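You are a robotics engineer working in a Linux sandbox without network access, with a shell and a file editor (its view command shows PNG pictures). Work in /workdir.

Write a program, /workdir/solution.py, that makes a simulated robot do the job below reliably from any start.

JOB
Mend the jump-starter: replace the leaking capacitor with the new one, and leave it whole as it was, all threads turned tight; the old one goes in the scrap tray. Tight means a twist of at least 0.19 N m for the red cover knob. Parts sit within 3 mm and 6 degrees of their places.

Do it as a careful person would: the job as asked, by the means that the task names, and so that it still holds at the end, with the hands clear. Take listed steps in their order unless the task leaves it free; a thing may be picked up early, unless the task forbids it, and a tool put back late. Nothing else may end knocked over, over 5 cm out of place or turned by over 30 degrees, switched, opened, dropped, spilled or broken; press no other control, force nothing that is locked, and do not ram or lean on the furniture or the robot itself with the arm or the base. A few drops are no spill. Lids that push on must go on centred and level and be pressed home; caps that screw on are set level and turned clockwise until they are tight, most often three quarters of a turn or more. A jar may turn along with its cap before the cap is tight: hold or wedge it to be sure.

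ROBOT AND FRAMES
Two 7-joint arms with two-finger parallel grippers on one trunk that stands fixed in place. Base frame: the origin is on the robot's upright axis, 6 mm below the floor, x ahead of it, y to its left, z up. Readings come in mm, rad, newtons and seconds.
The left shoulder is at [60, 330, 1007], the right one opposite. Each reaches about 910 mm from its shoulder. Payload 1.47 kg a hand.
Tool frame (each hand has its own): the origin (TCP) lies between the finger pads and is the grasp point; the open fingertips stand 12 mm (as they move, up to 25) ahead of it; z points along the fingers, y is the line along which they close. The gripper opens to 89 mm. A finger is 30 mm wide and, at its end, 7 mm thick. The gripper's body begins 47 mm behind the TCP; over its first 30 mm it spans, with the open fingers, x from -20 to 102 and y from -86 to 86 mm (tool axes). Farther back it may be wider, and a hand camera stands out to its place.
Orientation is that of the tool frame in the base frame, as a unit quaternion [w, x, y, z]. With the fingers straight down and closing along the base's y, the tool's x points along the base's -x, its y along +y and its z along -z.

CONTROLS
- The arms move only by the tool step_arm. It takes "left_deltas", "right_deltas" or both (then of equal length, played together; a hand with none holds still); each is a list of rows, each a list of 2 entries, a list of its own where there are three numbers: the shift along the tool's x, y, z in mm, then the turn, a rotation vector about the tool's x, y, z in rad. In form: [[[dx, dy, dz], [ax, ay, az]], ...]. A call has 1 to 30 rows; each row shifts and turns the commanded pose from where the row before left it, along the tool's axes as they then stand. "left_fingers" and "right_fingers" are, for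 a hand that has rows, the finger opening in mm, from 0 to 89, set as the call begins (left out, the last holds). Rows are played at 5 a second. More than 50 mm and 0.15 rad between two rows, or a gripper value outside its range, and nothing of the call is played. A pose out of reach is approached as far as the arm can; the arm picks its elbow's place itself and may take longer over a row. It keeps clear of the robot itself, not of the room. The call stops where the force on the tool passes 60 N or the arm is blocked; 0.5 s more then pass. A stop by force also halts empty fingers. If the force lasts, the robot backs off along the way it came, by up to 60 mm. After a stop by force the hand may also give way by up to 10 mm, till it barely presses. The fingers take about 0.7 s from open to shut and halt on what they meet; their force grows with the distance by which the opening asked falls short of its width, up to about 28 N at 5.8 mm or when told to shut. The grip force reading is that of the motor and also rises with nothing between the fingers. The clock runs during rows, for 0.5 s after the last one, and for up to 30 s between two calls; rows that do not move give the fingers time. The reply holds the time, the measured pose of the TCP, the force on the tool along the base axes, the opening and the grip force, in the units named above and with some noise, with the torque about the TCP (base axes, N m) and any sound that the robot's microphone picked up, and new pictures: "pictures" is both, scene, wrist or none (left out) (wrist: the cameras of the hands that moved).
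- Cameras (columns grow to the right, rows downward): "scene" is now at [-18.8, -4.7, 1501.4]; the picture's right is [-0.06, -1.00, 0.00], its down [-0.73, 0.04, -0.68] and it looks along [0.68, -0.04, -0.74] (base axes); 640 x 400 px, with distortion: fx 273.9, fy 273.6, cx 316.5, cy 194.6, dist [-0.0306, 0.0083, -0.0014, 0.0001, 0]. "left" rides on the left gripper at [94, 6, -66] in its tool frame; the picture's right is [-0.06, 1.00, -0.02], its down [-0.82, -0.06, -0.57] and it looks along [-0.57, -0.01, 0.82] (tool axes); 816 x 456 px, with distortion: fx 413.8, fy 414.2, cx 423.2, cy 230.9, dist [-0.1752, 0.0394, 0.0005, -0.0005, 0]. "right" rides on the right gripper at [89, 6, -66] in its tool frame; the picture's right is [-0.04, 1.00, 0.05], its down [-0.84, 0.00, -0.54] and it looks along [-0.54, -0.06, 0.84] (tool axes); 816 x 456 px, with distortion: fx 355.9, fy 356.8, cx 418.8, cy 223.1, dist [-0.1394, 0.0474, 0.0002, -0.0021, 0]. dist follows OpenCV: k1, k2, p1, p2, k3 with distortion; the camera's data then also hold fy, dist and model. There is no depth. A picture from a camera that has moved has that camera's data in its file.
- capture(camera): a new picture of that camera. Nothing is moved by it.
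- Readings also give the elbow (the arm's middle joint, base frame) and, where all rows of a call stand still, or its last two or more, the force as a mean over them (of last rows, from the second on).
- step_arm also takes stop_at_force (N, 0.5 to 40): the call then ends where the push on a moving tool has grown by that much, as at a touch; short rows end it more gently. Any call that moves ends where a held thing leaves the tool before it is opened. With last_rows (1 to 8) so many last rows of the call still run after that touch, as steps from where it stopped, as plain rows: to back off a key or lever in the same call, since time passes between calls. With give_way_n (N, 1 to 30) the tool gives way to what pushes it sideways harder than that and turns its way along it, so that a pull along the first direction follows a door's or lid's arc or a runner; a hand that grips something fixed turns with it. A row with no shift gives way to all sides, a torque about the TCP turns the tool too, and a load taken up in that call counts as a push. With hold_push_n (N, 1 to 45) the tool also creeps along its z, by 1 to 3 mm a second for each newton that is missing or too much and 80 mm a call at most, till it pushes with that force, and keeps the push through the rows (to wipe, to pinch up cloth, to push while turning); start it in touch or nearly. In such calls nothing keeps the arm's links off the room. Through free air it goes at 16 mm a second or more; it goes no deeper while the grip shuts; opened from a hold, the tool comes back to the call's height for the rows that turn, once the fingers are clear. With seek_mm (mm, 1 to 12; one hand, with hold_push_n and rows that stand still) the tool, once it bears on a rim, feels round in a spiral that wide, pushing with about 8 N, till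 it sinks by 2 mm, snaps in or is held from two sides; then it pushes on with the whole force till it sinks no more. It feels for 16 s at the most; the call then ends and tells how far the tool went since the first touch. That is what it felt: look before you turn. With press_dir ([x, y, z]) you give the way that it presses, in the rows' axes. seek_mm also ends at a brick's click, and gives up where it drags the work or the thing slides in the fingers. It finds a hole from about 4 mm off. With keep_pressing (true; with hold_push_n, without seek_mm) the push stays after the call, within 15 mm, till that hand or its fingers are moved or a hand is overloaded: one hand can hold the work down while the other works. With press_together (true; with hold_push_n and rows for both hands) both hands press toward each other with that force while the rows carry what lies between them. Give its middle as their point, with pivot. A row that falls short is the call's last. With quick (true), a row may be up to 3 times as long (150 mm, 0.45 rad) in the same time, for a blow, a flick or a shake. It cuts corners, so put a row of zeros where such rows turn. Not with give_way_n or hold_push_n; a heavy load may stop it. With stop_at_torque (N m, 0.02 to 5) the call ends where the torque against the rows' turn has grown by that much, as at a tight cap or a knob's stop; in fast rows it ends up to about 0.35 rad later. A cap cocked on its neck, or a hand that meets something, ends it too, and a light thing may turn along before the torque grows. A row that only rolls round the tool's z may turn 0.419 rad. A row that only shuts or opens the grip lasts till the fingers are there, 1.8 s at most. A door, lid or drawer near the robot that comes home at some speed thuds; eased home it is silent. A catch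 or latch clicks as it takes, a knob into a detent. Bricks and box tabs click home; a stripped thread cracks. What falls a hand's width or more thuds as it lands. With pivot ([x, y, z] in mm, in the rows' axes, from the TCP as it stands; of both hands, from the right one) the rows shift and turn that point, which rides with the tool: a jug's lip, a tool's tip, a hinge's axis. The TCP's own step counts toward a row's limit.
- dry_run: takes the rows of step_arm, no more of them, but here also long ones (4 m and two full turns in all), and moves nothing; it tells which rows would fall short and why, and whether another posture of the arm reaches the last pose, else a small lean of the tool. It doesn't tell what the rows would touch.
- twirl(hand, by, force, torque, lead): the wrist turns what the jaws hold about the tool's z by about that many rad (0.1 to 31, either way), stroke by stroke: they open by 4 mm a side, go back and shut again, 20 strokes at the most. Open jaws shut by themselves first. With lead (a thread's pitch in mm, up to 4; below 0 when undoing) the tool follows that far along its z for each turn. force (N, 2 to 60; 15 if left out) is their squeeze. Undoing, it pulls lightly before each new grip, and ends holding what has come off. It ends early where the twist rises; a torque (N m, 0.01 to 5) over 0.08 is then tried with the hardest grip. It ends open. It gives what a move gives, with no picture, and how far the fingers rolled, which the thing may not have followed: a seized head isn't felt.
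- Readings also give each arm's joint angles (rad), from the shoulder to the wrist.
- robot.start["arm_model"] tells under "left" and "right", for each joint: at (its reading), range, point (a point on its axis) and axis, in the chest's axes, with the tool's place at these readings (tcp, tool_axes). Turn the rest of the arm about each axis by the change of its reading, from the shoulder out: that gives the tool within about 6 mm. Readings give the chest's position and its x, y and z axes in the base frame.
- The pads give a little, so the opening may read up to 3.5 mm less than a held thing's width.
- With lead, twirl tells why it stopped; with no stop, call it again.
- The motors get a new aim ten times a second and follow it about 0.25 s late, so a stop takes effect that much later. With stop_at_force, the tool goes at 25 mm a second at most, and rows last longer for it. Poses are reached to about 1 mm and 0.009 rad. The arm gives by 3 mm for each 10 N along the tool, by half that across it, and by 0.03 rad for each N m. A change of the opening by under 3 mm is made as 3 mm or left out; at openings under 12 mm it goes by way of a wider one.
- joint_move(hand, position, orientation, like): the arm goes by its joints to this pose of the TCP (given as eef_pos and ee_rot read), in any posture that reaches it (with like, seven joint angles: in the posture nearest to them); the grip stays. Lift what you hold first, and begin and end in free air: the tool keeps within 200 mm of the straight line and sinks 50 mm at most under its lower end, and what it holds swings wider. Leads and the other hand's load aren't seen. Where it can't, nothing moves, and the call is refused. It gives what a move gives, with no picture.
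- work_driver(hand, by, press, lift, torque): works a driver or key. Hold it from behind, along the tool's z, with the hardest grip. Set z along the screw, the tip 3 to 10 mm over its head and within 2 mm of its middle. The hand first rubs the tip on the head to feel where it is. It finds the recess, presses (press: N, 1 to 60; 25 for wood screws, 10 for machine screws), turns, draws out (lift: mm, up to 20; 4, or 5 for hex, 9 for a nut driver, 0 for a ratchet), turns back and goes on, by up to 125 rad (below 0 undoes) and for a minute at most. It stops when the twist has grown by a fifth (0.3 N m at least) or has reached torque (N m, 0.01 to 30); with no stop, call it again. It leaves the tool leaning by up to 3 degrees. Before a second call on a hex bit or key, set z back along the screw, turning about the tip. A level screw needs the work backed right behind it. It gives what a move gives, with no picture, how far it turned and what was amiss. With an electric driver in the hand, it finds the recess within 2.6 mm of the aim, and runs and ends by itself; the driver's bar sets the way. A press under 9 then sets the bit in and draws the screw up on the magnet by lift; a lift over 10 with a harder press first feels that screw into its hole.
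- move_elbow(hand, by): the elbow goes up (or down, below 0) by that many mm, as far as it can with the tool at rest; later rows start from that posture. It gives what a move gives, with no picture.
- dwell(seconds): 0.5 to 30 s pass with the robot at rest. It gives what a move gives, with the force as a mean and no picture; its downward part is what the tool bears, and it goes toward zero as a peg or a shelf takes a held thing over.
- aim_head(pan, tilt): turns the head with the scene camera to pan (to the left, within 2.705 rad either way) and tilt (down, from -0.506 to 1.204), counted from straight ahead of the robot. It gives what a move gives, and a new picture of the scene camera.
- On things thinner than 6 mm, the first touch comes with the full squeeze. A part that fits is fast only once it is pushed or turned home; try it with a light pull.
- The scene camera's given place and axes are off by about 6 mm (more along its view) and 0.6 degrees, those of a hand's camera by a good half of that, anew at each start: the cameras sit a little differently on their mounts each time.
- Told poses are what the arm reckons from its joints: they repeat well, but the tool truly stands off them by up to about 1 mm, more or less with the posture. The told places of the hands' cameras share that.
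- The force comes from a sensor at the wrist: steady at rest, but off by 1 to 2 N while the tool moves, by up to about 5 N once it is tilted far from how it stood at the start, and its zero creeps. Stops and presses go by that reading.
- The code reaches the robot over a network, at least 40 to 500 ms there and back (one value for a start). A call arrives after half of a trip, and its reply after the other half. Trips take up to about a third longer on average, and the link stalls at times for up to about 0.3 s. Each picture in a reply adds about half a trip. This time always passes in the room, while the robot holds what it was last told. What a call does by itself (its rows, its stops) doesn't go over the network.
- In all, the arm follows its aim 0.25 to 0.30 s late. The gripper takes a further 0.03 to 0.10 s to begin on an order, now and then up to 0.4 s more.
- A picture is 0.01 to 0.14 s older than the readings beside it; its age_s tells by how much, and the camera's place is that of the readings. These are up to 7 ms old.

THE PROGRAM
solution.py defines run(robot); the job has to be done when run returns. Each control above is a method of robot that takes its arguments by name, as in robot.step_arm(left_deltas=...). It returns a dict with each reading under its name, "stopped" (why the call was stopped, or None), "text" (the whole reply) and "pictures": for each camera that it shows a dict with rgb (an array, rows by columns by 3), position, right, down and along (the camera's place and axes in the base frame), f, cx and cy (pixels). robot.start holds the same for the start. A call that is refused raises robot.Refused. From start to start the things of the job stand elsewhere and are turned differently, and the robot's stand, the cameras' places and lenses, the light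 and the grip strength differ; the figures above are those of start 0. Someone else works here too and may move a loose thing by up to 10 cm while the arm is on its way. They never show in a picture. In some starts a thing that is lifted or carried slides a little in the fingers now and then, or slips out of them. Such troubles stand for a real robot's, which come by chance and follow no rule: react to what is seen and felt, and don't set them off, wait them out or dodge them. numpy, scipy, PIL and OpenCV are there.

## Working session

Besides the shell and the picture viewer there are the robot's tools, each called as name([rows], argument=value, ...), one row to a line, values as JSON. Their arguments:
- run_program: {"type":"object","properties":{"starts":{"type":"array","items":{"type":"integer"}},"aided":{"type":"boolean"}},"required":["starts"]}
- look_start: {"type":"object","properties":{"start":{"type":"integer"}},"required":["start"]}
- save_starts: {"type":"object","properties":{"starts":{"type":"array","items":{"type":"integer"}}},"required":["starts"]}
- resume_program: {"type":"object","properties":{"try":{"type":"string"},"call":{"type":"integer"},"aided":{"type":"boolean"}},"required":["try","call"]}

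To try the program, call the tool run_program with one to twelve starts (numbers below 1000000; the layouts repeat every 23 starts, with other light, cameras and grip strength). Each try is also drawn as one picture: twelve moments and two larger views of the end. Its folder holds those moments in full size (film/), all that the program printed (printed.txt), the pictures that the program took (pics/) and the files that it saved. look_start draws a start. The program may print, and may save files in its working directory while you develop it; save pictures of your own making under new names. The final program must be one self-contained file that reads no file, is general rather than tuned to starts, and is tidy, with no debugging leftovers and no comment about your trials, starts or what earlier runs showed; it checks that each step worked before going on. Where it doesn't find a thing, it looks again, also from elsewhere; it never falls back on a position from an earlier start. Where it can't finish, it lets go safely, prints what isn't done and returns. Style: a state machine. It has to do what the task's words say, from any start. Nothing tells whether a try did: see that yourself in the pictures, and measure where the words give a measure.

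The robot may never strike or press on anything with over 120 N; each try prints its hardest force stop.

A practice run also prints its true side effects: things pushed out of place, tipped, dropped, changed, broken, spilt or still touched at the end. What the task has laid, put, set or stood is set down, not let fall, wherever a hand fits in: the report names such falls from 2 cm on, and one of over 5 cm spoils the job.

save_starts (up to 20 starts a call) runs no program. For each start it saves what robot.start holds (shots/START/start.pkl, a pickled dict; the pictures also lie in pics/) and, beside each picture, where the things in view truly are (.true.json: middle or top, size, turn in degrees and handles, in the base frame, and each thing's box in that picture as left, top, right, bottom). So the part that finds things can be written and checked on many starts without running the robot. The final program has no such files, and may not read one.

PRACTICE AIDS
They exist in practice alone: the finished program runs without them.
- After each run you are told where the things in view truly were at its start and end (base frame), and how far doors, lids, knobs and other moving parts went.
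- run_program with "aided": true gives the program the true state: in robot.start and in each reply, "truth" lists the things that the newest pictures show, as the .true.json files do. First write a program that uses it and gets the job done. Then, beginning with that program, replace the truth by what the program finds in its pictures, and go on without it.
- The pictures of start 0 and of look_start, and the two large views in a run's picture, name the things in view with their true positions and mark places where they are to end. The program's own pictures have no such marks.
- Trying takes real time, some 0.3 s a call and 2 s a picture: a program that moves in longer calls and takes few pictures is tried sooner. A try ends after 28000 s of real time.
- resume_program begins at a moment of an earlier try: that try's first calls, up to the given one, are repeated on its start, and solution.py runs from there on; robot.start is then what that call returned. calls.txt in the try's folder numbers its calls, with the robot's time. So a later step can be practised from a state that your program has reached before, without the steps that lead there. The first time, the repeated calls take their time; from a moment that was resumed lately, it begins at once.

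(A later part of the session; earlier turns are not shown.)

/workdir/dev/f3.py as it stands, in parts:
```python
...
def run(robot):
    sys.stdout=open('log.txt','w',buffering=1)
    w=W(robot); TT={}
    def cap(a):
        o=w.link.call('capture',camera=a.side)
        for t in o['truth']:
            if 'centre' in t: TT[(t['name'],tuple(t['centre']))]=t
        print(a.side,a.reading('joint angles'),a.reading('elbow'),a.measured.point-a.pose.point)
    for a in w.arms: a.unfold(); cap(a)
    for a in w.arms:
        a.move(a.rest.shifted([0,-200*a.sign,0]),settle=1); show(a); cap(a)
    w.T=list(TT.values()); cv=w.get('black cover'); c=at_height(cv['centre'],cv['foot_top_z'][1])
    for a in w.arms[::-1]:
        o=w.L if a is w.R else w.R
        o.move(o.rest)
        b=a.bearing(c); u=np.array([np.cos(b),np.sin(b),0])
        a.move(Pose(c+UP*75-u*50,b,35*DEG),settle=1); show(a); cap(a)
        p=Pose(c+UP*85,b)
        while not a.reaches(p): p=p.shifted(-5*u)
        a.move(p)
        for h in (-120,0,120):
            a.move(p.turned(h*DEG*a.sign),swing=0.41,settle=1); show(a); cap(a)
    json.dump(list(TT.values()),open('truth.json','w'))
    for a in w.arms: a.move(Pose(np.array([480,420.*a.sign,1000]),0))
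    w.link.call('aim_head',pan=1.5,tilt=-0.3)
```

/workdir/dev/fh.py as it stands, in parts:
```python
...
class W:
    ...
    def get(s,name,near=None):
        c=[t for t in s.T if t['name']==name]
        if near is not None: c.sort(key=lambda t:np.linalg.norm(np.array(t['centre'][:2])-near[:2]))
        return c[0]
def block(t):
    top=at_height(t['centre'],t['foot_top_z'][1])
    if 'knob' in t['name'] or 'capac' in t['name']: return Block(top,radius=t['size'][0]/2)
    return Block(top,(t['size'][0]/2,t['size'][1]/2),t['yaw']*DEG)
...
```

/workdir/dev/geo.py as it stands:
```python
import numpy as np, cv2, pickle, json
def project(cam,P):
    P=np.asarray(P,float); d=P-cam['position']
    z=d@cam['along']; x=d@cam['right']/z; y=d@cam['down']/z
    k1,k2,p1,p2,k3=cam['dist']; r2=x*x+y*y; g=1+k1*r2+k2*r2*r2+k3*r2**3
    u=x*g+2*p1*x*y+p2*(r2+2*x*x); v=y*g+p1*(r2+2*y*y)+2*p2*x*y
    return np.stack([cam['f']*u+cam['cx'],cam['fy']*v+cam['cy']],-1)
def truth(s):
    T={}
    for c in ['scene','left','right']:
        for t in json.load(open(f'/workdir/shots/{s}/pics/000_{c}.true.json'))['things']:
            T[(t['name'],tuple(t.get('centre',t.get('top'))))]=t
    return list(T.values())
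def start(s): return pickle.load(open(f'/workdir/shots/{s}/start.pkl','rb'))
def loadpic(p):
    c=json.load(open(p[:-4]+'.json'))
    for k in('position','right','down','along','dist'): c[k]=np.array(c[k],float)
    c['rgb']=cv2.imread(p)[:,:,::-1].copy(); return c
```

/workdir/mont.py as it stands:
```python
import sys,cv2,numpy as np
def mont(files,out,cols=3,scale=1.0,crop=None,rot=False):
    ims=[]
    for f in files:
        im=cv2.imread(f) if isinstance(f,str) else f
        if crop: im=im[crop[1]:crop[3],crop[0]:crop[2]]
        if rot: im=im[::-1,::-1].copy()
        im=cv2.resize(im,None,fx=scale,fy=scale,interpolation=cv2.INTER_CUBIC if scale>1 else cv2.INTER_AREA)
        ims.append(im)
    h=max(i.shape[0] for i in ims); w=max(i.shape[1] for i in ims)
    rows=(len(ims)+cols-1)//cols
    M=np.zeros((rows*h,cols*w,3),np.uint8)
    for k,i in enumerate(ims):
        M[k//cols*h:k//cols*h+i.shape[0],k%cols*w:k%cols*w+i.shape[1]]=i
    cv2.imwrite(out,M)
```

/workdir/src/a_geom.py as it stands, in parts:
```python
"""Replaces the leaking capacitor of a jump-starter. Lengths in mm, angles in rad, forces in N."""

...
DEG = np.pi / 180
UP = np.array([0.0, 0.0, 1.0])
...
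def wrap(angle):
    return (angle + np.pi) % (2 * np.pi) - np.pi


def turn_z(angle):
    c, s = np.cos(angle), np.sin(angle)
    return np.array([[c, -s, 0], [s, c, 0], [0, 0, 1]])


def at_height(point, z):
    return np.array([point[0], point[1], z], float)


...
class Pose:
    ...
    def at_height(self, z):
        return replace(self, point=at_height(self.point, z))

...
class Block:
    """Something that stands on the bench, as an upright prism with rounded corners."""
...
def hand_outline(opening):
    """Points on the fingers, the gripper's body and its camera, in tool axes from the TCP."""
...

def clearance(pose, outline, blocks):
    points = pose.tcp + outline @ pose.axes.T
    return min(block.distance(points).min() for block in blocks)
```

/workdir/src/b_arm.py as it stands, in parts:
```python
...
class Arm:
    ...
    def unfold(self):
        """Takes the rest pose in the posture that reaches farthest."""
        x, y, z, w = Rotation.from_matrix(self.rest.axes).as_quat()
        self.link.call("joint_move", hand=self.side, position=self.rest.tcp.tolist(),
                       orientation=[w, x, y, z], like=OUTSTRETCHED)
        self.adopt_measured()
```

View /tmp/m.png

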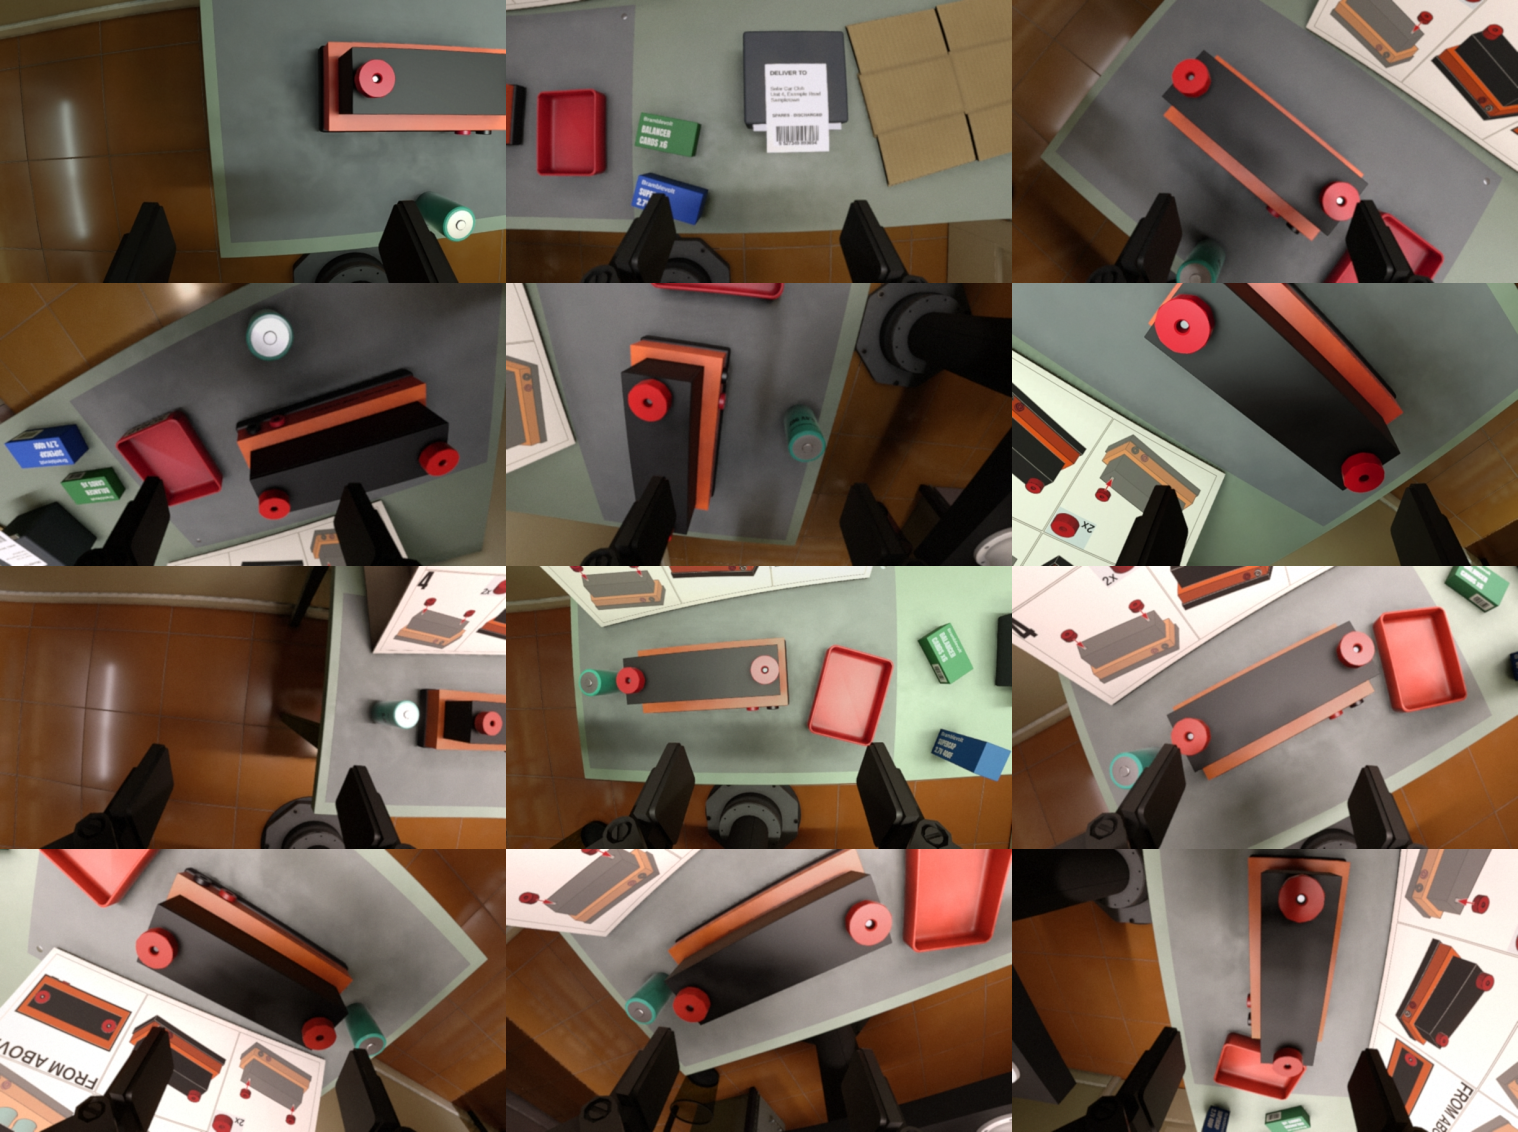

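```bash
cd /workdir && cat > src/c_vision.py <<'EOF'
# ---------------------------------------------------------------- seeing

class Camera:
    """What is learnt about a hand camera: its error on the mount and its colour cast."""

    def __init__(self):
        self.mount = np.zeros(6)    # shift and turn in the camera's axes
        self.gain = np.ones(3, np.float32)


class View:
    """An undistorted picture. The fingers, and what they hold, are blanked out."""

    def __init__(self, picture, camera, hidden=()):
        self.camera = camera
        self.told = (np.array(picture["position"], float),
                     np.array([picture["right"], picture["down"], picture["along"]], float).T)
        height, width = picture["rgb"].shape[:2]
        size = (int(1.25 * width), int(1.15 * height))
        self.focal, self.middle = picture["f"], np.array(size) / 2
        lens = [[picture["f"], 0, picture["cx"]], [0, picture.get("fy", picture["f"]), picture["cy"]], [0, 0, 1]]
        ideal = [[self.focal, 0, self.middle[0]], [0, self.focal, self.middle[1]], [0, 0, 1]]
        grid = cv2.initUndistortRectifyMap(np.array(lens), np.array(picture.get("dist", [0] * 5), float), None,
                                           np.array(ideal), size, cv2.CV_32FC1)
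        smooth = cv2.GaussianBlur(np.asarray(picture["rgb"], np.float32), (0, 0), 0.8)
        self.raw = cv2.remap(smooth, *grid, cv2.INTER_LINEAR, borderValue=(np.nan,) * 3)
        blank = np.pad(np.zeros((size[1] - 2, size[0] - 2), np.uint8), 1, constant_values=1)
        for corners in hidden:
            hull = cv2.convexHull(self.project(corners).astype(np.int32))
            cv2.fillConvexPoly(blank, hull, 1)
            cv2.polylines(blank, [hull], True, 1, 12)
        self.raw[blank > 0] = np.nan
        self.develop()

    def develop(self):
        """Makes two maps a colour: tone for exact edges, and share, which ignores brightness."""
        red, green, blue = np.moveaxis(self.raw * self.camera.gain, -1, 0)
        light = (red + green) / 2 + 10
        self.tone = {"red": red - green, "teal": green - red, "dark": -light}
        self.share = {"red": np.clip(3.5 * (red - green) / light - 0.3, 0, 1),
                      "teal": np.clip(3.5 * (np.minimum(green, 1.25 * blue) - red) / light - 0.3, 0, 1),
                      "dark": -2.2 * np.log(light)}

    def frame(self, mount=None):
        mount = self.camera.mount if mount is None else mount
        position, axes = self.told
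        return position + axes @ mount[:3], axes @ cv2.Rodrigues(mount[3:])[0]

    @property
    def eye(self):
        return self.frame()[0]

    def project(self, points, mount=None):
        position, axes = self.frame(mount)
        return self.to_pixels((points - position) @ axes)

    def to_pixels(self, seen):
        return seen[..., :2] * (self.focal / np.maximum(seen[..., 2:], 5)) + self.middle.astype(seen.dtype)

    @staticmethod
    def read(image, pixels):
        column = np.clip(pixels[..., 0] + 0.5, 0, image.shape[1] - 1).astype(np.int32)
        row = np.clip(pixels[..., 1] + 0.5, 0, image.shape[0] - 1).astype(np.int32)
        return image[row, column]

    def outward(self, points, tangents):
        run = self.project(points + 0.2 * tangents) - self.project(points)
        return run[:, ::-1] * [-1, 1] / (np.linalg.norm(run, axis=1, keepdims=True) + 1e-9)


@dataclass(frozen=True)
class Solid:
    """A convex part of a thing. Without a colour it only hides other parts."""
    corners: np.ndarray
    colour: str = None
    name: str = ""


def box(half, low, high):
    return np.array([(x, y, z) for x in (-half[0], half[0]) for y in (-half[1], half[1]) for z in (low, high)])


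def drum(radius, low, high, x=0.0):
    angles = np.arange(36) * 10 * DEG
    return np.array([(x + radius * np.cos(a), radius * np.sin(a), z) for a in angles for z in (low, high)])


@dataclass(frozen=True)
class Thing:
    """Solids, the uppermost first, with the place of their frame."""
    solids: tuple
    origin: np.ndarray
    yaw: float = 0.0
    scale: float = 1.0

    def place(self, points):
        return self.origin + self.scale * np.asarray(points, float) @ turn_z(self.yaw).T

    def moved(self, shift, turn=0.0):
        return replace(self, origin=self.origin + shift, yaw=self.yaw + turn)

    def outlines(self, view, count=60):
        """Yields each coloured solid with points and tangents, in the thing's frame, of its unhidden outline."""
        eye = (view.eye - self.origin) @ turn_z(self.yaw) / self.scale

        def flat(points):
            return (100 * (points[:, :2] - eye[:2]) / np.maximum(eye[2] - points[:, 2:], 1)).astype(np.float32)

        screens = []
        for solid in self.solids:
            loop = solid.corners[cv2.convexHull(flat(solid.corners), returnPoints=False)[:, 0]]
            if solid.colour:
                sides = np.roll(loop, -1, 0) - loop
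                lengths = np.linalg.norm(sides, axis=1)
                ends = np.cumsum(lengths)
                total = int(count * np.sqrt(ends[-1] / 200))
                stations = (np.arange(total) + 0.5) * ends[-1] / total
                index = np.searchsorted(ends, stations)
                tangents = sides[index] / lengths[index, None]
                points = loop[index] + tangents * (stations - ends[index] + lengths[index])[:, None]
                free = [all(cv2.pointPolygonTest(screen, spot, True) < -1.5 for screen in screens)
                        for spot in flat(points).tolist()]
                yield solid, points[free], tangents[free]
            screens.append(flat(loop))


def contrast(thing, views, shifts, width):
    """For each shift of the thing, how well its outlines part its colours from the ground, from 0 to 1."""
    found, seen, wanted = np.zeros(len(shifts)), np.zeros(len(shifts)), 0
    for view in views:
        position, axes = view.frame()
        for solid, points, tangents in thing.outlines(view, 30):
            points = thing.place(points)
            local = (points - position) @ axes
            outward = view.outward(points, tangents @ turn_z(thing.yaw).T)
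            across = (outward * width * view.focal / np.maximum(local[:, 2:], 50)).astype(np.float32)
            pixels = view.to_pixels(local.astype(np.float32) + (shifts @ axes).astype(np.float32)[:, None])
            share = view.share[solid.colour]
            step = view.read(share, pixels - across) - view.read(share, pixels + across)
            found += np.nansum(np.clip(step, 0, 1), axis=1)
            seen += np.isfinite(step).sum(axis=1)
            wanted += len(points)
    return found / np.maximum(seen, 0.6 * wanted / np.sqrt(len(views)) + 1e-9)


def level_grid(reach_x, reach_y, pitch):
    xs, ys = (pitch * np.arange(-(reach // pitch), reach // pitch + 1) for reach in (reach_x, reach_y))
    return np.stack(np.meshgrid(xs, ys, [0.0], indexing="ij"), -1).reshape(-1, 3)


def search(thing, views, spread, turn=0.0):
    """The best place within a spread and a turn of the given one, from coarse to fine, with its contrast."""
    for pitch in (3.0, 1.2):
        shifts = level_grid(spread, spread, pitch)
        turns = np.linspace(-turn, turn, 1 + 2 * int(np.ceil(turn * 60 / pitch)))
        scores = np.array([contrast(thing.moved(0, angle), views, shifts, pitch + 0.6) for angle in turns])
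        angle, shift = np.unravel_index(scores.argmax(), scores.shape)
        thing = thing.moved(shifts[shift], turns[angle])
        spread, turn = 2 * pitch, min(turn, pitch / 60)
    return scores.max(), thing


@dataclass(frozen=True)
class Edges:
    """Outline points of a solid with the picture edges that belong to them."""
    view: View
    solid: Solid
    points: np.ndarray
    pixels: np.ndarray
    outward: np.ndarray
    in_view: int

    def errors(self, thing, mount=None):
        return ((self.view.project(thing.place(self.points), mount) - self.pixels) * self.outward).sum(1)


def find_edges(thing, views, within):
    """The sharpest edges of the right colour within so many mm of the thing's outlines."""
    found = []
    for view in views:
        reach = max(3, round(within * view.focal / np.linalg.norm(thing.origin - view.eye)))
        offsets = np.arange(-reach - 2, reach + 3)
        for solid, points, tangents in thing.outlines(view):
            pixels = view.project(thing.place(points))
            outward = view.outward(thing.place(points), tangents @ turn_z(thing.yaw).T)
            line = pixels[:, None] + offsets[:, None] * outward[:, None]
            tone = ndimage.map_coordinates(view.tone[solid.colour], line.T[::-1], order=1, cval=np.nan).T
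            valid = np.isfinite(tone).all(1)
            drop = np.nan_to_num(tone[:, :-2] - tone[:, 2:])
            best = drop[:, 1:-1].argmax(1) + 1
            before, peak, after = (drop[np.arange(len(drop)), best + k] for k in (-1, 0, 1))
            good = valid & (peak > 6) & (peak >= np.maximum(before, after))
            offset = offsets[best + 1] + 0.5 * (after - before) / np.maximum(2 * peak - before - after, 1e-3)
            found.append(Edges(view, solid, points[good], (pixels + offset[:, None] * outward)[good],
                               outward[good], int(valid.sum())))
    return found


def support(thing, views, name=None):
    """The share of the thing's outlines, or of one solid's, that lies on picture edges."""
    edges = [e for e in find_edges(thing, views, 1.5) if name in (None, e.solid.name)]
    return sum((np.abs(e.errors(thing)) < 2.5).sum() for e in edges) / max(sum(e.in_view for e in edges), 20)


def damped(errors, scale):
    """Errors reshaped so that least squares pays little heed to those far over the scale."""
    return np.sign(errors) * np.sqrt(np.log1p((errors / scale) ** 2))


def refine(thing, views):
    """Shifts and turns the thing on the bench till its outlines lie on the picture edges."""
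    for within in (2.5, 1.2):
        edges, start = find_edges(thing, views, within), thing

        def nudged(x):
            return start.moved([x[0], x[1], 0], x[2] * DEG)

        def errors(x):
            return np.concatenate([damped(e.errors(nudged(x)), within) for e in edges] + [x / 5])

        thing = nudged(least_squares(errors, np.zeros(3)).x)
    return thing


def calibrate(thing, views, stages):
    """Fits the thing's place, height and size together with the mounts of the cameras that saw it."""
    cameras = list({id(view.camera): view.camera for view in views}.values())
    doubt = np.array([2.5, 2.5, 4.0, 0.005, 0.005, 0.005])
    for within in stages:
        edges, start = find_edges(thing, views, within), thing

        def unpack(x):
            fitted = replace(start.moved(x[:3], x[3] * DEG), scale=start.scale * (1 + x[4] / 100))
            return fitted, x[5:5 + 6 * len(cameras)].reshape(-1, 6) * doubt, x[-3 * len(views):].reshape(-1, 3)

        def errors(x):
            fitted, mounts, slack = unpack(x)
            rows = [e.errors(fitted, mounts[cameras.index(e.view.camera)]
                             + np.pad(0.3 * slack[views.index(e.view)], (0, 3))) for e in edges]
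            return np.concatenate([0.5 * damped(row, within) for row in rows] + [x[:5] / 30, x[5:]])

        guess = np.concatenate([np.zeros(5), *(c.mount / doubt for c in cameras), np.zeros(3 * len(views))])
        thing, mounts, _ = unpack(least_squares(errors, guess, method="lm", ftol=1e-4).x)
        for camera, mount in zip(cameras, mounts):
            camera.mount = mount
    return thing


EOF
cat > dev/off.py <<'EOF'
import glob,json,time,sys
exec(open('/workdir/src/a_geom.py').read()); exec(open('/workdir/src/b_arm.py').read()); exec(open('/workdir/src/c_vision.py').read())
import os
if os.path.exists('/workdir/src/d_things.py'): exec(open('/workdir/src/d_things.py').read())
sys.path.insert(0,'/workdir'); sys.path.insert(0,'/workdir/dev')
from mont import mont
from geo import loadpic
np.set_printoptions(precision=2,suppress=True,linewidth=200)
def draw(view,things,within=2,crop=None):
    im=np.nan_to_num(view.raw*view.camera.gain,nan=90).clip(0,255).astype(np.uint8)[:,:,::-1].copy()
    for t in things:
        for s,p,tg in t.outlines(view):
            for u in view.project(t.place(p)): cv2.circle(im,tuple(np.int32(np.clip(u,-1e4,1e4)*16)),18,(0,255,0),-1,cv2.LINE_AA,4)
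        for e in find_edges(t,[view],within):
            for u in e.pixels: cv2.circle(im,tuple(np.int32(u*16)),12,(255,0,0),-1,cv2.LINE_AA,4)
    return im
def load(d):
    cams={'left':Camera(),'right':Camera()}
    fs=[f for f in sorted(glob.glob(d+'/pics/*.png')) if 'scene' not in f and '/000_' not in f]
    return cams,[View(loadpic(f),cams['left' if 'left' in f else 'right']) for f in fs]
EOF
cat > dev/t1.py <<'EOF'
exec(open('/workdir/dev/off.py').read())
G0=dict(kr=13.3,kt=97,ct=83,cl=81.5,cw=24.6,lz=40,ll=90,lw=39)
def dev(G,ledge=True):
    c='red' if ledge else None
    return (Solid(drum(G['kr'],G['ct'],G['kt'],68),'red','k0'),Solid(drum(G['kr'],G['ct'],G['kt'],-68),'red','k1'),Solid(box((G['cl'],G['cw']),G['lz'],G['ct']),'dark' if ledge else None,'cover'),Solid(box((G['ll'],G['lw']),G['lz']-.01,G['lz']),c,'ledge'))
for d in sorted(glob.glob('runs/015*'))[:4]:
    cams,V=load(d); T=json.load(open(d+'/truth.json')); cv=[t for t in T if t['name']=='black cover'][0]; zt=[t for t in T if t['name']=='capacitor'][0]['foot_top_z'][0]
    th=Thing(dev(G0,False),at_height(cv['centre'],zt),cv['yaw']*DEG+np.pi,cv['size'][0]/163)
    t0=time.time(); t2=calibrate(th,V,(8,4,2)); 
    print(d,t2.origin-th.origin,(t2.yaw-th.yaw)/DEG,t2.scale*163,cv['size'][0],[np.r_[c.mount[:3],c.mount[3:]/DEG] for c in cams.values()],time.time()-t0,support(t2,V))
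t2=replace(t2,solids=dev(G0))
mont([draw(V[i],[t2],4) for i in (4,5,6,9,10,11)],'/tmp/m.png',cols=2,scale=0.8)
EOF
python3 dev/t1.py
```

```text
runs/015_start46 [ 0.04 -0.63  0.94] 0.2106262440166783 161.43189507862047 163.0 [array([-2.13,  3.84, -6.38, -0.08, -0.18,  0.22]), array([-3.94, -1.05, -1.16, -0.17, -0.21, -0.11])] 0.8308656215667725 0.6923076923076923
runs/015_start47 [ 0.34 -0.47 -0.3 ] 0.022905563610685468 158.56553716713827 159.0 [array([-1.48,  4.32, -3.13, -0.05,  0.  , -0.08]), array([-1.02, -2.84,  4.19,  0.11,  0.06, -0.36])] 0.6954030990600586 0.7011494252873564
runs/015_start49 [ 0.42 -0.04  0.72] -0.2853875977325173 160.5140970253332 161.0 [array([-3.67,  0.34,  2.16,  0.13, -0.14, -0.01]), array([ 0.36, -1.26, -2.56, -0.03,  0.14, -0.01])] 0.7016730308532715 0.6806818181818182
runs/015_start51 [ 0.29 -0.68  0.81] 0.5243390315257724 156.78651359720075 159.0 [array([-0.4 ,  2.62,  6.03,  0.09,  0.03, -0.21]), array([-0.79, -1.82, -6.41, -0.02,  0.16,  0.14])] 0.7110946178436279 0.7346072186836518
```

View /tmp/m.png

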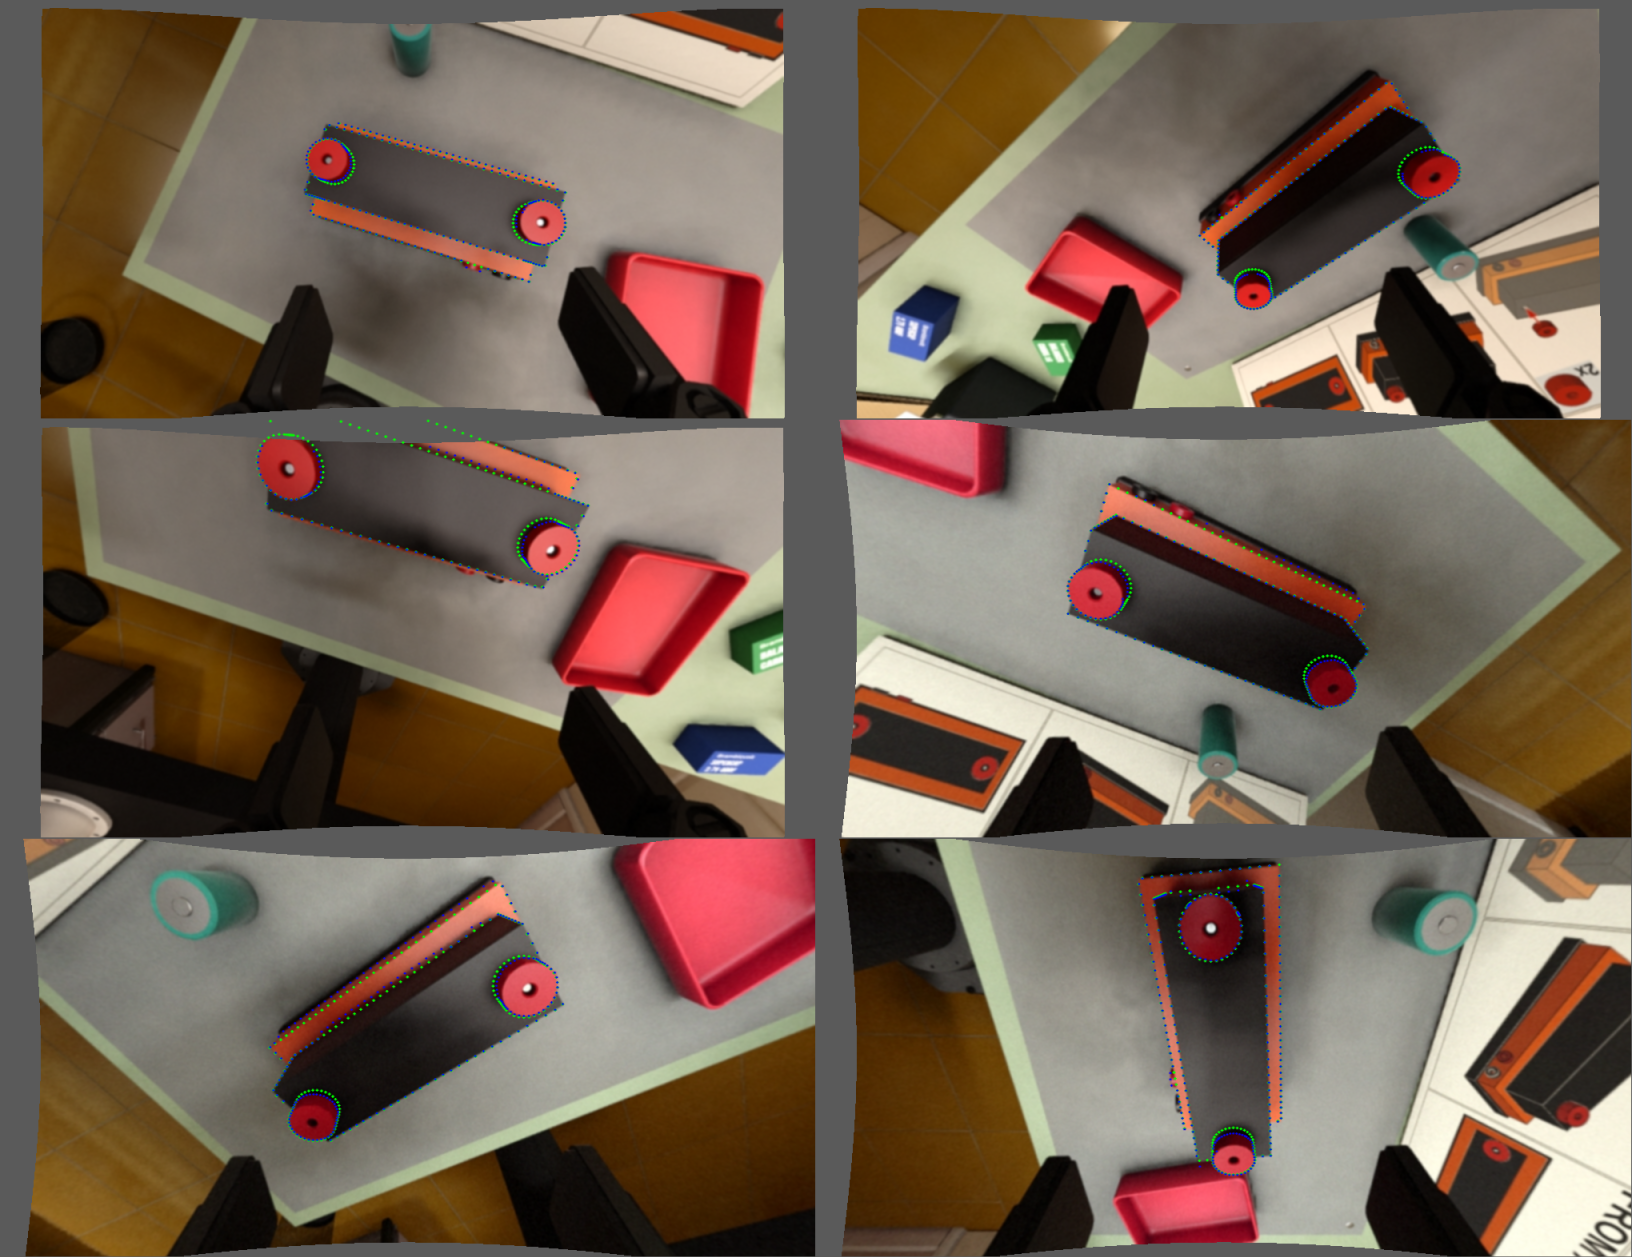

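```bash
cd /workdir && sed -i 's/self.tone = {"red": red - green, "teal"/self.tone = {"red": red - 0.75 * green, "teal"/' src/c_vision.py && cat > dev/t2.py <<'EOF'
exec(open('/workdir/dev/off.py').read())
G0=dict(kr=13.3,kb=87,ct=83,cl=81.5,cw=24.6,lz=40,ll=90,lw=39,lo=0)
K=list(G0)
def dev(G,ledge=True):
    c='red' if ledge else None
    return (Solid(drum(G['kr'],G['kb'],97,68),'red','k0'),Solid(drum(G['kr'],G['kb'],97,-68),'red','k1'),Solid(box((G['cl'],G['cw']),G['lz'],G['ct']),'dark' if ledge else None,'cover'),Solid(box((G['ll'],G['lw']),G['lz']-.01,G['lz'])+[0,G['lo'],0],c,'ledge'))
def morph(e,A,B):
    p=e.points.copy(); n=e.solid.name
    if n[0]=='k':
        c=np.array([68 if n=='k0' else -68,0]); p[:,:2]=c+(p[:,:2]-c)*B['kr']/A['kr']; p[:,2]=np.interp(p[:,2],[A['kb'],97],[B['kb'],97])
    elif n=='cover': p[:,0]*=B['cl']/A['cl']; p[:,1]*=B['cw']/A['cw']; p[:,2]=np.interp(p[:,2],[A['lz'],A['ct']],[B['lz'],B['ct']])
    else: p[:,0]*=B['ll']/A['ll']; p[:,1]=(p[:,1]-A['lo'])*B['lw']/A['lw']+B['lo']; p[:,2]=B['lz']
    return replace(e,points=p)
print(K); out=[]
for d in sorted(glob.glob('runs/015*')):
    cams,V=load(d); T=json.load(open(d+'/truth.json')); cv=[t for t in T if t['name']=='black cover'][0]; zt=[t for t in T if t['name']=='capacitor'][0]['foot_top_z'][0]
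    th0=Thing(dev(G0,False),at_height(cv['centre'],zt),cv['yaw']*DEG+np.pi,cv['size'][0]/163)
    th=calibrate(th0,V,(8,4,2)); G=dict(G0); C=list(cams.values()); doubt=np.array([2.5,2.5,4,.005,.005,.005])
    for within in (3,1.5,1):
        th=replace(th,solids=dev(G)); E=find_edges(th,V,within); st=th
        def unpack(x): return replace(st.moved(x[:3],x[3]*DEG),scale=st.scale*(1+x[4]/100)),x[5:17].reshape(2,6)*doubt,dict(zip(K,x[17:26])),x[26:].reshape(-1,3)
        def rows(x):
            f,m,B,sl=unpack(x); return [morph(e,G,B).errors(f,m[C.index(e.view.camera)]+np.pad(.3*sl[V.index(e.view)],(0,3))) for e in E]
        x=least_squares(lambda x:np.concatenate([.5*damped(r,within) for r in rows(x)]+[x[:5]/30,x[5:17],x[26:]]),np.r_[np.zeros(5),C[0].mount/doubt,C[1].mount/doubt,list(G.values()),np.zeros(3*len(V))],method='lm',ftol=1e-4).x
        r=np.concatenate(rows(x)); th,m,G,sl=unpack(x); C[0].mount,C[1].mount=m
    out.append(list(G.values()))
    print(d[-2:],th.origin-th0.origin,'%.1f %.1f %d'%((th.yaw-th0.yaw)/DEG,th.scale*163,cv['size'][0]),np.array(list(G.values())),'res %.2f slack'%np.median(abs(r)),(.3*sl).std(0))
print(np.mean(out,0),np.std(out,0))
EOF
time python3 dev/t2.py
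```

```text
['kr', 'kb', 'ct', 'cl', 'cw', 'lz', 'll', 'lw', 'lo']
46 [ 0.05 -0.5  -0.1 ] 0.2 163.2 163 [12.89 86.88 82.7  81.11 24.51 39.63 89.92 38.85  0.02] res 0.21 slack [0.17 0.08 0.06]
47 [ 0.39 -0.31 -0.71] 0.1 159.6 159 [12.82 86.83 82.71 81.04 24.48 39.89 89.83 38.75  0.12] res 0.15 slack [0.07 0.09 0.08]
49 [0.34 0.03 0.57] -0.3 161.5 161 [12.86 86.8  82.7  81.07 24.49 39.84 89.8  38.84  0.02] res 0.19 slack [0.17 0.15 0.08]
51 [ 0.58 -0.65 -0.52] 0.5 159.2 159 [12.89 86.94 82.8  81.04 24.47 39.97 89.85 38.81  0.11] res 0.21 slack [0.22 0.15 0.13]
53 [ 0.26  0.3  -0.66] 0.2 181.3 181 [12.95 86.95 82.74 81.06 24.47 39.81 89.95 38.81  0.11] res 0.19 slack [0.07 0.11 0.12]
56 [-0.43  0.99 -0.75] 0.3 173.6 173 [12.91 86.92 82.82 81.08 24.48 40.   89.83 38.78  0.12] res 0.17 slack [0.06 0.1  0.05]
57 [-0.08 -0.18 -0.5 ] 0.0 184.6 184 [12.89 86.97 82.76 81.14 24.5  39.74 90.01 38.85  0.03] res 0.19 slack [0.29 0.24 0.13]
58 [-0.23 -0.38  0.11] -0.0 163.9 164 [12.9  86.89 82.83 81.02 24.47 39.82 89.91 38.88  0.1 ] res 0.22 slack [0.23 0.22 0.09]
59 [ 0.25  0.02 -1.53] -0.5 169.1 168 [12.87 86.92 82.85 81.11 24.48 39.85 89.94 38.81  0.06] res 0.19 slack [0.29 0.32 0.18]
61 [-0.08 -0.4  -0.17] 0.1 161.4 161 [12.93 86.95 82.84 81.04 24.44 39.75 89.91 38.89 -0.04] res 0.21 slack [0.2  0.22 0.08]
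66 [-0.11  1.76 -2.37] -0.2 187.5 185 [12.89 86.88 82.77 80.97 24.47 39.91 89.82 38.77  0.07] res 0.25 slack [0.34 0.32 0.07]
68 [ 0.68 -0.22 -0.53] 0.5 182.7 182 [12.92 87.14 83.01 81.07 24.5  39.94 89.75 38.78 -0.01] res 0.19 slack [0.28 0.29 0.14]
[12.89 86.92 82.79 81.06 24.48 39.85 89.88 38.82  0.06] [0.03 0.08 0.08 0.04 0.02 0.1  0.07 0.04 0.05]
real	0m33.233s
user	0m33.412s
sys	0m0.384s
```

```bash
cd /workdir && cat > dev/t3.py <<'EOF'
exec(open('/workdir/dev/off.py').read())
sift=cv2.SIFT_create()
for d in sorted(glob.glob('runs/015*')):
    cams,V=load(d); T=json.load(open(d+'/truth.json')); cv=[t for t in T if t['name']=='black cover'][0]; cap=[t for t in T if t['name']=='capacitor'][0]; zt=cap['foot_top_z'][0]
    F=[sift.detectAndCompute(np.nan_to_num(v.raw[...,1],nan=100).astype(np.uint8),None) for v in V]; P=[]
    def ray(v,u):
        p,A=v.frame(); r=A@np.r_[(np.array(u)-v.middle)/v.focal,1]; return p,r/np.linalg.norm(r)
    for i in range(len(V)):
        for j in range(i):
            for m,n in cv2.BFMatcher().knnMatch(F[i][1],F[j][1],k=2):
                if m.distance<.7*n.distance:
                    p,r=ray(V[i],F[i][0][m.queryIdx].pt); q,s=ray(V[j],F[j][0][m.trainIdx].pt)
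                    t=np.linalg.lstsq(np.c_[r,-s],q-p,rcond=None)[0]; a,b=p+t[0]*r,q+t[1]*s
                    if np.linalg.norm(a-b)<6 and r@s<.97 and a[0]>cv['centre'][0]+55 and a[2]>zt+10 and a[0]<1100: P.append((a+b)/2)
    P=np.array(P)
    if len(P)<10: print(d,len(P)); continue
    A=np.c_[np.ones(len(P)),P[:,1]-cv['centre'][1],P[:,2]-zt]
    x=least_squares(lambda x:A@x-P[:,0],[np.median(P[:,0])-30,0,.5],loss='cauchy',f_scale=4).x
    kx=max(t['centre'][0] for t in T if 'knob' in t['name'])
    print(d[-2:],len(P),'foot-case %.0f foot-knob %.0f foot-cap %.0f yaw %.0f lean %.0f'%(x[0]-cv['centre'][0],x[0]-kx,x[0]+x[1]*(cap['centre'][1]-cv['centre'][1])-cap['centre'][0],np.arctan(x[1])/DEG,np.arctan(x[2])/DEG))
EOF
python3 dev/t3.py
```

```text
46 66 foot-case 105 foot-knob 94 foot-cap 192 yaw -9 lean 25
47 20 foot-case 37 foot-knob 20 foot-cap -67 yaw -4 lean -3
49 42 foot-case 85 foot-knob 75 foot-cap -9 yaw 5 lean 6
51 40 foot-case 246 foot-knob 232 foot-cap 119 yaw -13 lean -52
53 191 foot-case 112 foot-knob 108 foot-cap 86 yaw -10 lean 28
56 198 foot-case 95 foot-knob 95 foot-cap 201 yaw -2 lean 27
57 84 foot-case 166 foot-knob 157 foot-cap 44 yaw 1 lean 27
58 152 foot-case 112 foot-knob 108 foot-cap 206 yaw -9 lean 27
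59 218 foot-case 132 foot-knob 129 foot-cap 123 yaw 3 lean 24
61 26 foot-case 141 foot-knob 129 foot-cap 102 yaw 3 lean 24
66 59 foot-case 169 foot-knob 169 foot-cap 314 yaw -9 lean 5
68 540 foot-case 96 foot-knob 94 foot-cap 81 yaw 4 lean 28
```

```bash
cd /workdir && cat > src/d_things.py <<'EOF'
# ---------------------------------------------------------------- the things of the job

# Proportions of the jump-starter at scale 1: x along the case from its middle, z from the bench.
STUD_X = (68.0, -68.0)
SEAT_X = (41.0, 0.0, -41.0)
SEAT_Z, LEDGE_Z, COVER_Z, STUD_Z, KNOB_Z = 17.0, 39.9, 82.9, 93.0, 97.0
CASE_HALF = (89.9, 38.85)
COVER_HALF = (81.05, 24.5)


@dataclass(frozen=True)
class Kind:
    """Shape of a loose part, from the middle of its underside."""
    solids: tuple
    half: tuple
    radius: float
    height: float
    tips: float = 0.0    # height of the fingertips in a grasp

    @property
    def width(self):
        return 2 * (self.half[1] + self.radius)

    @property
    def is_round(self):
        return self.half[0] == 0


KNOB = Kind((Solid(drum(12.9, 4, 14), "red"),), (0, 0), 13, 14, tips=3)
COVER = Kind((Solid(box(COVER_HALF, 0, 43), "dark"),), COVER_HALF, 0, 43, tips=15)
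CAPACITOR = Kind((Solid(drum(16.4, 0, 58), "teal"),), (0, 0), 16.5, 60, tips=31)
LEAKING = replace(CAPACITOR, solids=(Solid(drum(16.6, 0, 59), "dark"),))
TRAY = Kind((Solid(box((47, 62), 0, 28), "red"),), (38, 53), 10, 29)

BENCH_PITCH = 3.0
BENCH = (level_grid(231, 441, BENCH_PITCH) + [670, 0, 0]).reshape(155, -1, 3)    # all that the hands can reach


def device_solids(knobs, covered):
    """The jump-starter with the knobs of these studs on, and with or without its cover."""
    knob_solids = [Solid(KNOB.solids[0].corners + [STUD_X[k], 0, COVER_Z], "red", f"knob {k}") for k in knobs]
    if covered:
        upper = [Solid(box(COVER_HALF, LEDGE_Z, COVER_Z), "dark", "cover")]
    else:
        upper = [Solid(drum(17, LEDGE_Z, SEAT_Z + 60, x)) for x in SEAT_X]
    return (*knob_solids, *upper, Solid(box(CASE_HALF, LEDGE_Z - 0.01, LEDGE_Z), "red", "case"))


def showing_only(thing, *names):
    return replace(thing, solids=tuple(s if s.name.startswith(names) else replace(s, colour=None)
                                       for s in thing.solids))


def blobs(views, colour, z, size, count, allowed=True):
    """Places on the level z where the views show a patch of this colour and about this size."""
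    total, seen = 0.0, 0.5
    sigma = size / 3.5 / BENCH_PITCH
    for view in views:
        share = view.read(view.share[colour], view.project(BENCH + UP * z))
        valid = np.isfinite(share).astype(np.float32)
        inner, outer = (cv2.GaussianBlur(np.nan_to_num(share), (0, 0), s) / (cv2.GaussianBlur(valid, (0, 0), s) + 1e-3)
                        for s in (sigma, 2 * sigma))
        total, seen = total + valid * (inner - outer), seen + valid
    score = np.where(allowed, total / seen, 0)
    peaks = (score == ndimage.maximum_filter(score, 7)) & (score > 0.01)
    return BENCH[peaks][np.argsort(-score[peaks])[:count]]


def find_device(views):
    """The closed jump-starter on a bench of unknown height: two red knobs with the rest between them."""
    solids, guesses = device_solids((0, 1), True), []
    for z in np.arange(815.0, 876.0, 15.0):
        spots = blobs(views, "red", z - 4, 28, 14)
        for left in spots:
            for right in spots:
                scale = np.linalg.norm(left - right) / np.ptp(STUD_X)
                if 0.9 < scale < 1.25 and left[1] - right[1] > abs(left[0] - right[0]):
                    guess = Thing(solids, at_height((left + right) / 2, z - KNOB_Z * scale),
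                                  np.arctan2(left[1] - right[1], left[0] - right[0]), scale)
                    fit = np.mean([contrast(guess, [view], level_grid(6, 6, 3.0), 4).max() for view in views])
                    guesses.append((fit, guess))
    for _, guess in sorted(guesses, key=lambda pair: -pair[0])[:3]:
        device = fit_device(guess, views)
        if min(support(device, views, solid.name) for solid in solids) > 0.6:
            return device
        for view in views:
            view.camera.mount = np.zeros(6)
    return None


def fit_device(device, views):
    rough = calibrate(showing_only(device, "knob"), views, (8, 4))
    return calibrate(replace(rough, solids=device.solids), views, (3, 1.5, 1))


def mat_colour(view, device):
    """The colour of the mat round the jump-starter, or None where this view does not show it."""
    beside = Block(device.origin, np.multiply(CASE_HALF, device.scale), device.yaw).beside(BENCH)
    colours = view.read(view.raw, view.project(BENCH[(beside > 15) & (beside < 70)] + UP * device.origin[2]))
    colours = colours[np.isfinite(colours).all(1)]
    return np.median(colours, axis=0) if len(colours) > 500 else None


def balance_colours(views, device):
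    """Takes out each camera's colour cast, so that the mat is grey."""
    samples = [(view.camera, mat_colour(view, device)) for view in views]
    for view in views:
        casts = [colour / colour.mean() for camera, colour in samples if camera is view.camera and colour is not None]
        if casts:
            view.camera.gain = (1 / np.median(casts, axis=0)).astype(np.float32)
        view.develop()


def mat_room(views, device):
    """For each point of the bench grid, how far inside the mat it lies."""
    votes, seen = 0, 0
    for view in views:
        mat = mat_colour(view, device)
        if mat is not None:
            ratio = view.read(cv2.blur(view.raw, (3, 3)), view.project(BENCH + UP * device.origin[2])) / mat
            light = ratio.mean(-1)
            green = (2 * ratio[..., 1] - ratio[..., 0] - ratio[..., 2]) / (light + 0.01)
            votes = votes + ((np.ptp(ratio, axis=-1) < 0.3 * light) & (green < 0.16) & (abs(light - 0.9) < 0.45))
            seen = seen + np.isfinite(light)
    patches, _ = ndimage.label(ndimage.binary_opening(votes > 0.3 * seen, iterations=2))
    largest = np.argwhere(patches == np.bincount(patches[patches > 0], minlength=1).argmax())
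    inside = cv2.fillConvexPoly(np.zeros(patches.shape, np.uint8), cv2.convexHull(largest[:, ::-1].astype(np.int32)), 1)
    return BENCH_PITCH * ndimage.distance_transform_edt(np.pad(inside, 1))[1:-1, 1:-1]


def find_part(kind, views, z, scale, allowed=True):
    """The best match of a loose part that stands anywhere on the level z, with its contrast."""
    matches = [(0.0, None)]
    for spot in blobs(views, kind.solids[0].colour, z + 0.6 * kind.height * scale, kind.width * scale,
                      6 if kind.is_round else 3, allowed):
        guess = Thing(kind.solids, at_height(spot, z), 0.0, scale)
        matches.append(search(guess, views, 15 + 1.3 * abs(kind.half[0] - kind.half[1]),
                              0.0 if kind.is_round else 90 * DEG))
    return max(matches, key=lambda match: match[0])


EOF
cat >> dev/off.py <<'EOF'
from geo import start as _st
import pickle
def load2(d,gap=89):
    """views with finger masks; the tool pose is derived from the start picture of the same camera"""
    cams={'left':Camera(),'right':Camera()}; V=[]
    for f in sorted(glob.glob(d+'/pics/*.png')):
        if 'scene' in f or '/000_' in f: continue
        side='left' if 'left' in f else 'right'
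        p=loadpic(f); p0=loadpic(d+f'/pics/000_{side}.png'); A=lambda p:np.array([p['right'],p['down'],p['along']]).T
        R=A(p)@A(p0).T@np.diag([-1.,1,-1]); tcp=p['position']-R@[91,6,-66]
        V.append(View(p,cams[side],[tcp+h@R.T for h in finger_hulls(gap)]))
    return cams,V
EOF
python3 - <<'EOF'
s=open('src/a_geom.py').read()
s=s.replace('''def clearance(''','''def finger_hulls(opening):
    outline = hand_outline(opening)
    fingers = outline[outline[:, 2] > -40]
    return [fingers[sign * fingers[:, 1] >= 0] for sign in (1, -1)]


def clearance(''')
open('src/a_geom.py','w').write(s)
EOF
cat > dev/t4.py <<'EOF'
exec(open('/workdir/dev/off.py').read())
ims=[]
for d in sorted(glob.glob('runs/015*')):
    cams,V=load2(d); T=json.load(open(d+'/truth.json')); g=lambda n:[t for t in T if t['name']==n][0]; cv=g('black cover'); zt=g('capacitor')['foot_top_z'][0]
    t0=time.time(); dv=find_device(V[:4]); t1=time.time()
    if dv is None: print(d,'NONE'); continue
    e1=dv.origin-at_height(cv['centre'],zt)
    balance_colours(V,dv); dv=fit_device(dv,V); t2=time.time()
    room=mat_room(V,dv); off=Block(dv.origin,np.multiply(CASE_HALF,dv.scale),dv.yaw).beside(BENCH)>10
    sc,cap=find_part(CAPACITOR,V,dv.origin[2],dv.scale,off); t3=time.time(); st,tr=find_part(TRAY,V[:4],dv.origin[2],1,off); t4=time.time()
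    print(d[-2:],e1,dv.origin-at_height(cv['centre'],zt),np.array([support(dv,V,s.name) for s in dv.solids]),'cap %.2f'%sc,(refine(cap,V).origin-g('capacitor')['centre'])[:2],'%.2f tray %.2f'%(support(cap,V),st),(tr.origin-g('scrap tray')['centre'])[:2],'%.0f'%(wrap(2*(tr.yaw-g('scrap tray')['yaw']*DEG))/2/DEG),'t',np.diff([t0,t1,t2,t3,t4]).round(1))
    v=V[2]; o=np.nan_to_num(v.read(v.raw*v.camera.gain,v.project(BENCH+UP*dv.origin[2])),nan=0).clip(0,255).astype(np.uint8)[:,:,::-1].copy(); o[(room>0)&(room<4)]=(0,255,255); ims.append(o)
mont(ims,'/tmp/m.png',cols=3,scale=1.6,rot=True)
EOF
python3 dev/t4.py
```

```text
46 [ 1.88 -4.26 -5.04] [ 0.04 -0.5  -0.28] [0.98 0.92 0.98 0.98] cap 0.76 [-0.16 -0.48] 0.65 tray 0.48 [-200.2  166.8] 83 t [0.8 2.1 0.4 1. ]
47 [ 1.84 -2.83  3.41] [ 0.35 -0.32 -0.65] [0.94 0.93 0.96 0.97] cap 0.65 [ 0.24 -0.13] 0.58 tray 0.57 [1.4 0.2] 1 t [0.8 1.9 0.3 0.9]
49 [ 0.09 -1.88  0.52] [0.32 0.04 0.57] [0.95 0.91 0.95 0.97] cap 0.63 [-0.03 -0.27] 0.58 tray 0.55 [1.2 1.8] -1 t [0.6 2.  0.3 1. ]
51 [ 1.36 -0.49 -2.58] [ 0.54 -0.66 -0.41] [0.99 0.94 0.96 0.95] cap 0.65 [0.04 0.03] 0.65 tray 0.45 [-210.2  146. ] 78 t [0.6 1.8 0.4 0.9]
53 [1.23 0.25 0.08] [ 0.22  0.33 -0.6 ] [0.99 0.86 0.93 0.88] cap 0.39 [-0.69  0.41] 0.45 tray 0.67 [-1.   0.2] -0 t [0.6 1.8 0.3 1. ]
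56 [-0.44  1.46 -1.29] [-0.46  1.01 -0.68] [1.   0.92 0.98 0.94] cap 0.67 [0.09 0.21] 0.60 tray 0.52 [1.2 1. ] 0 t [0.7 1.8 0.3 0.9]
57 [-1.12 -0.17  4.1 ] [-0.09 -0.18 -0.62] [0.98 0.87 0.97 0.93] cap 0.65 [ 0.11 -0.2 ] 0.64 tray 0.44 [-2.2  1.4] -1 t [0.5 2.2 0.3 0.9]
58 [-0.66  0.13  2.04] [-0.27 -0.38  0.15] [0.99 0.98 0.98 0.92] cap 0.70 [ 0.17 -0.49] 0.65 tray 0.71 [0.4 0.2] 0 t [0.7 1.9 0.3 0.9]
59 [ 0.62 -0.07 -4.97] [ 0.24  0.03 -1.55] [0.95 0.9  0.92 0.96] cap 0.70 [0.46 1.35] 0.70 tray 0.60 [ 3.2 -1.4] 0 t [0.5 2.3 0.3 0.9]
61 [-3.01 -0.71  2.55] [-0.07 -0.4  -0.21] [0.97 0.88 0.98 0.92] cap 0.66 [-0.79 -0.13] 0.51 tray 0.59 [3.2 2.2] -1 t [0.6 1.9 0.3 0.9]
66 [-1.24  1.04 -4.46] [-0.14  1.76 -2.23] [0.93 0.89 0.99 0.97] cap 0.64 [-1.19  0.85] 0.58 tray 0.66 [0.  3.2] -0 t [0.6 2.2 0.3 1. ]
68 [ 1.05 -1.57  2.53] [ 0.68 -0.21 -0.33] [0.98 0.97 0.93 0.91] cap 0.46 [ 0.32 -0.03] 0.49 tray 0.59 [ 0.  -2.2] 1 t [0.6 1.9 0.3 0.8]
```

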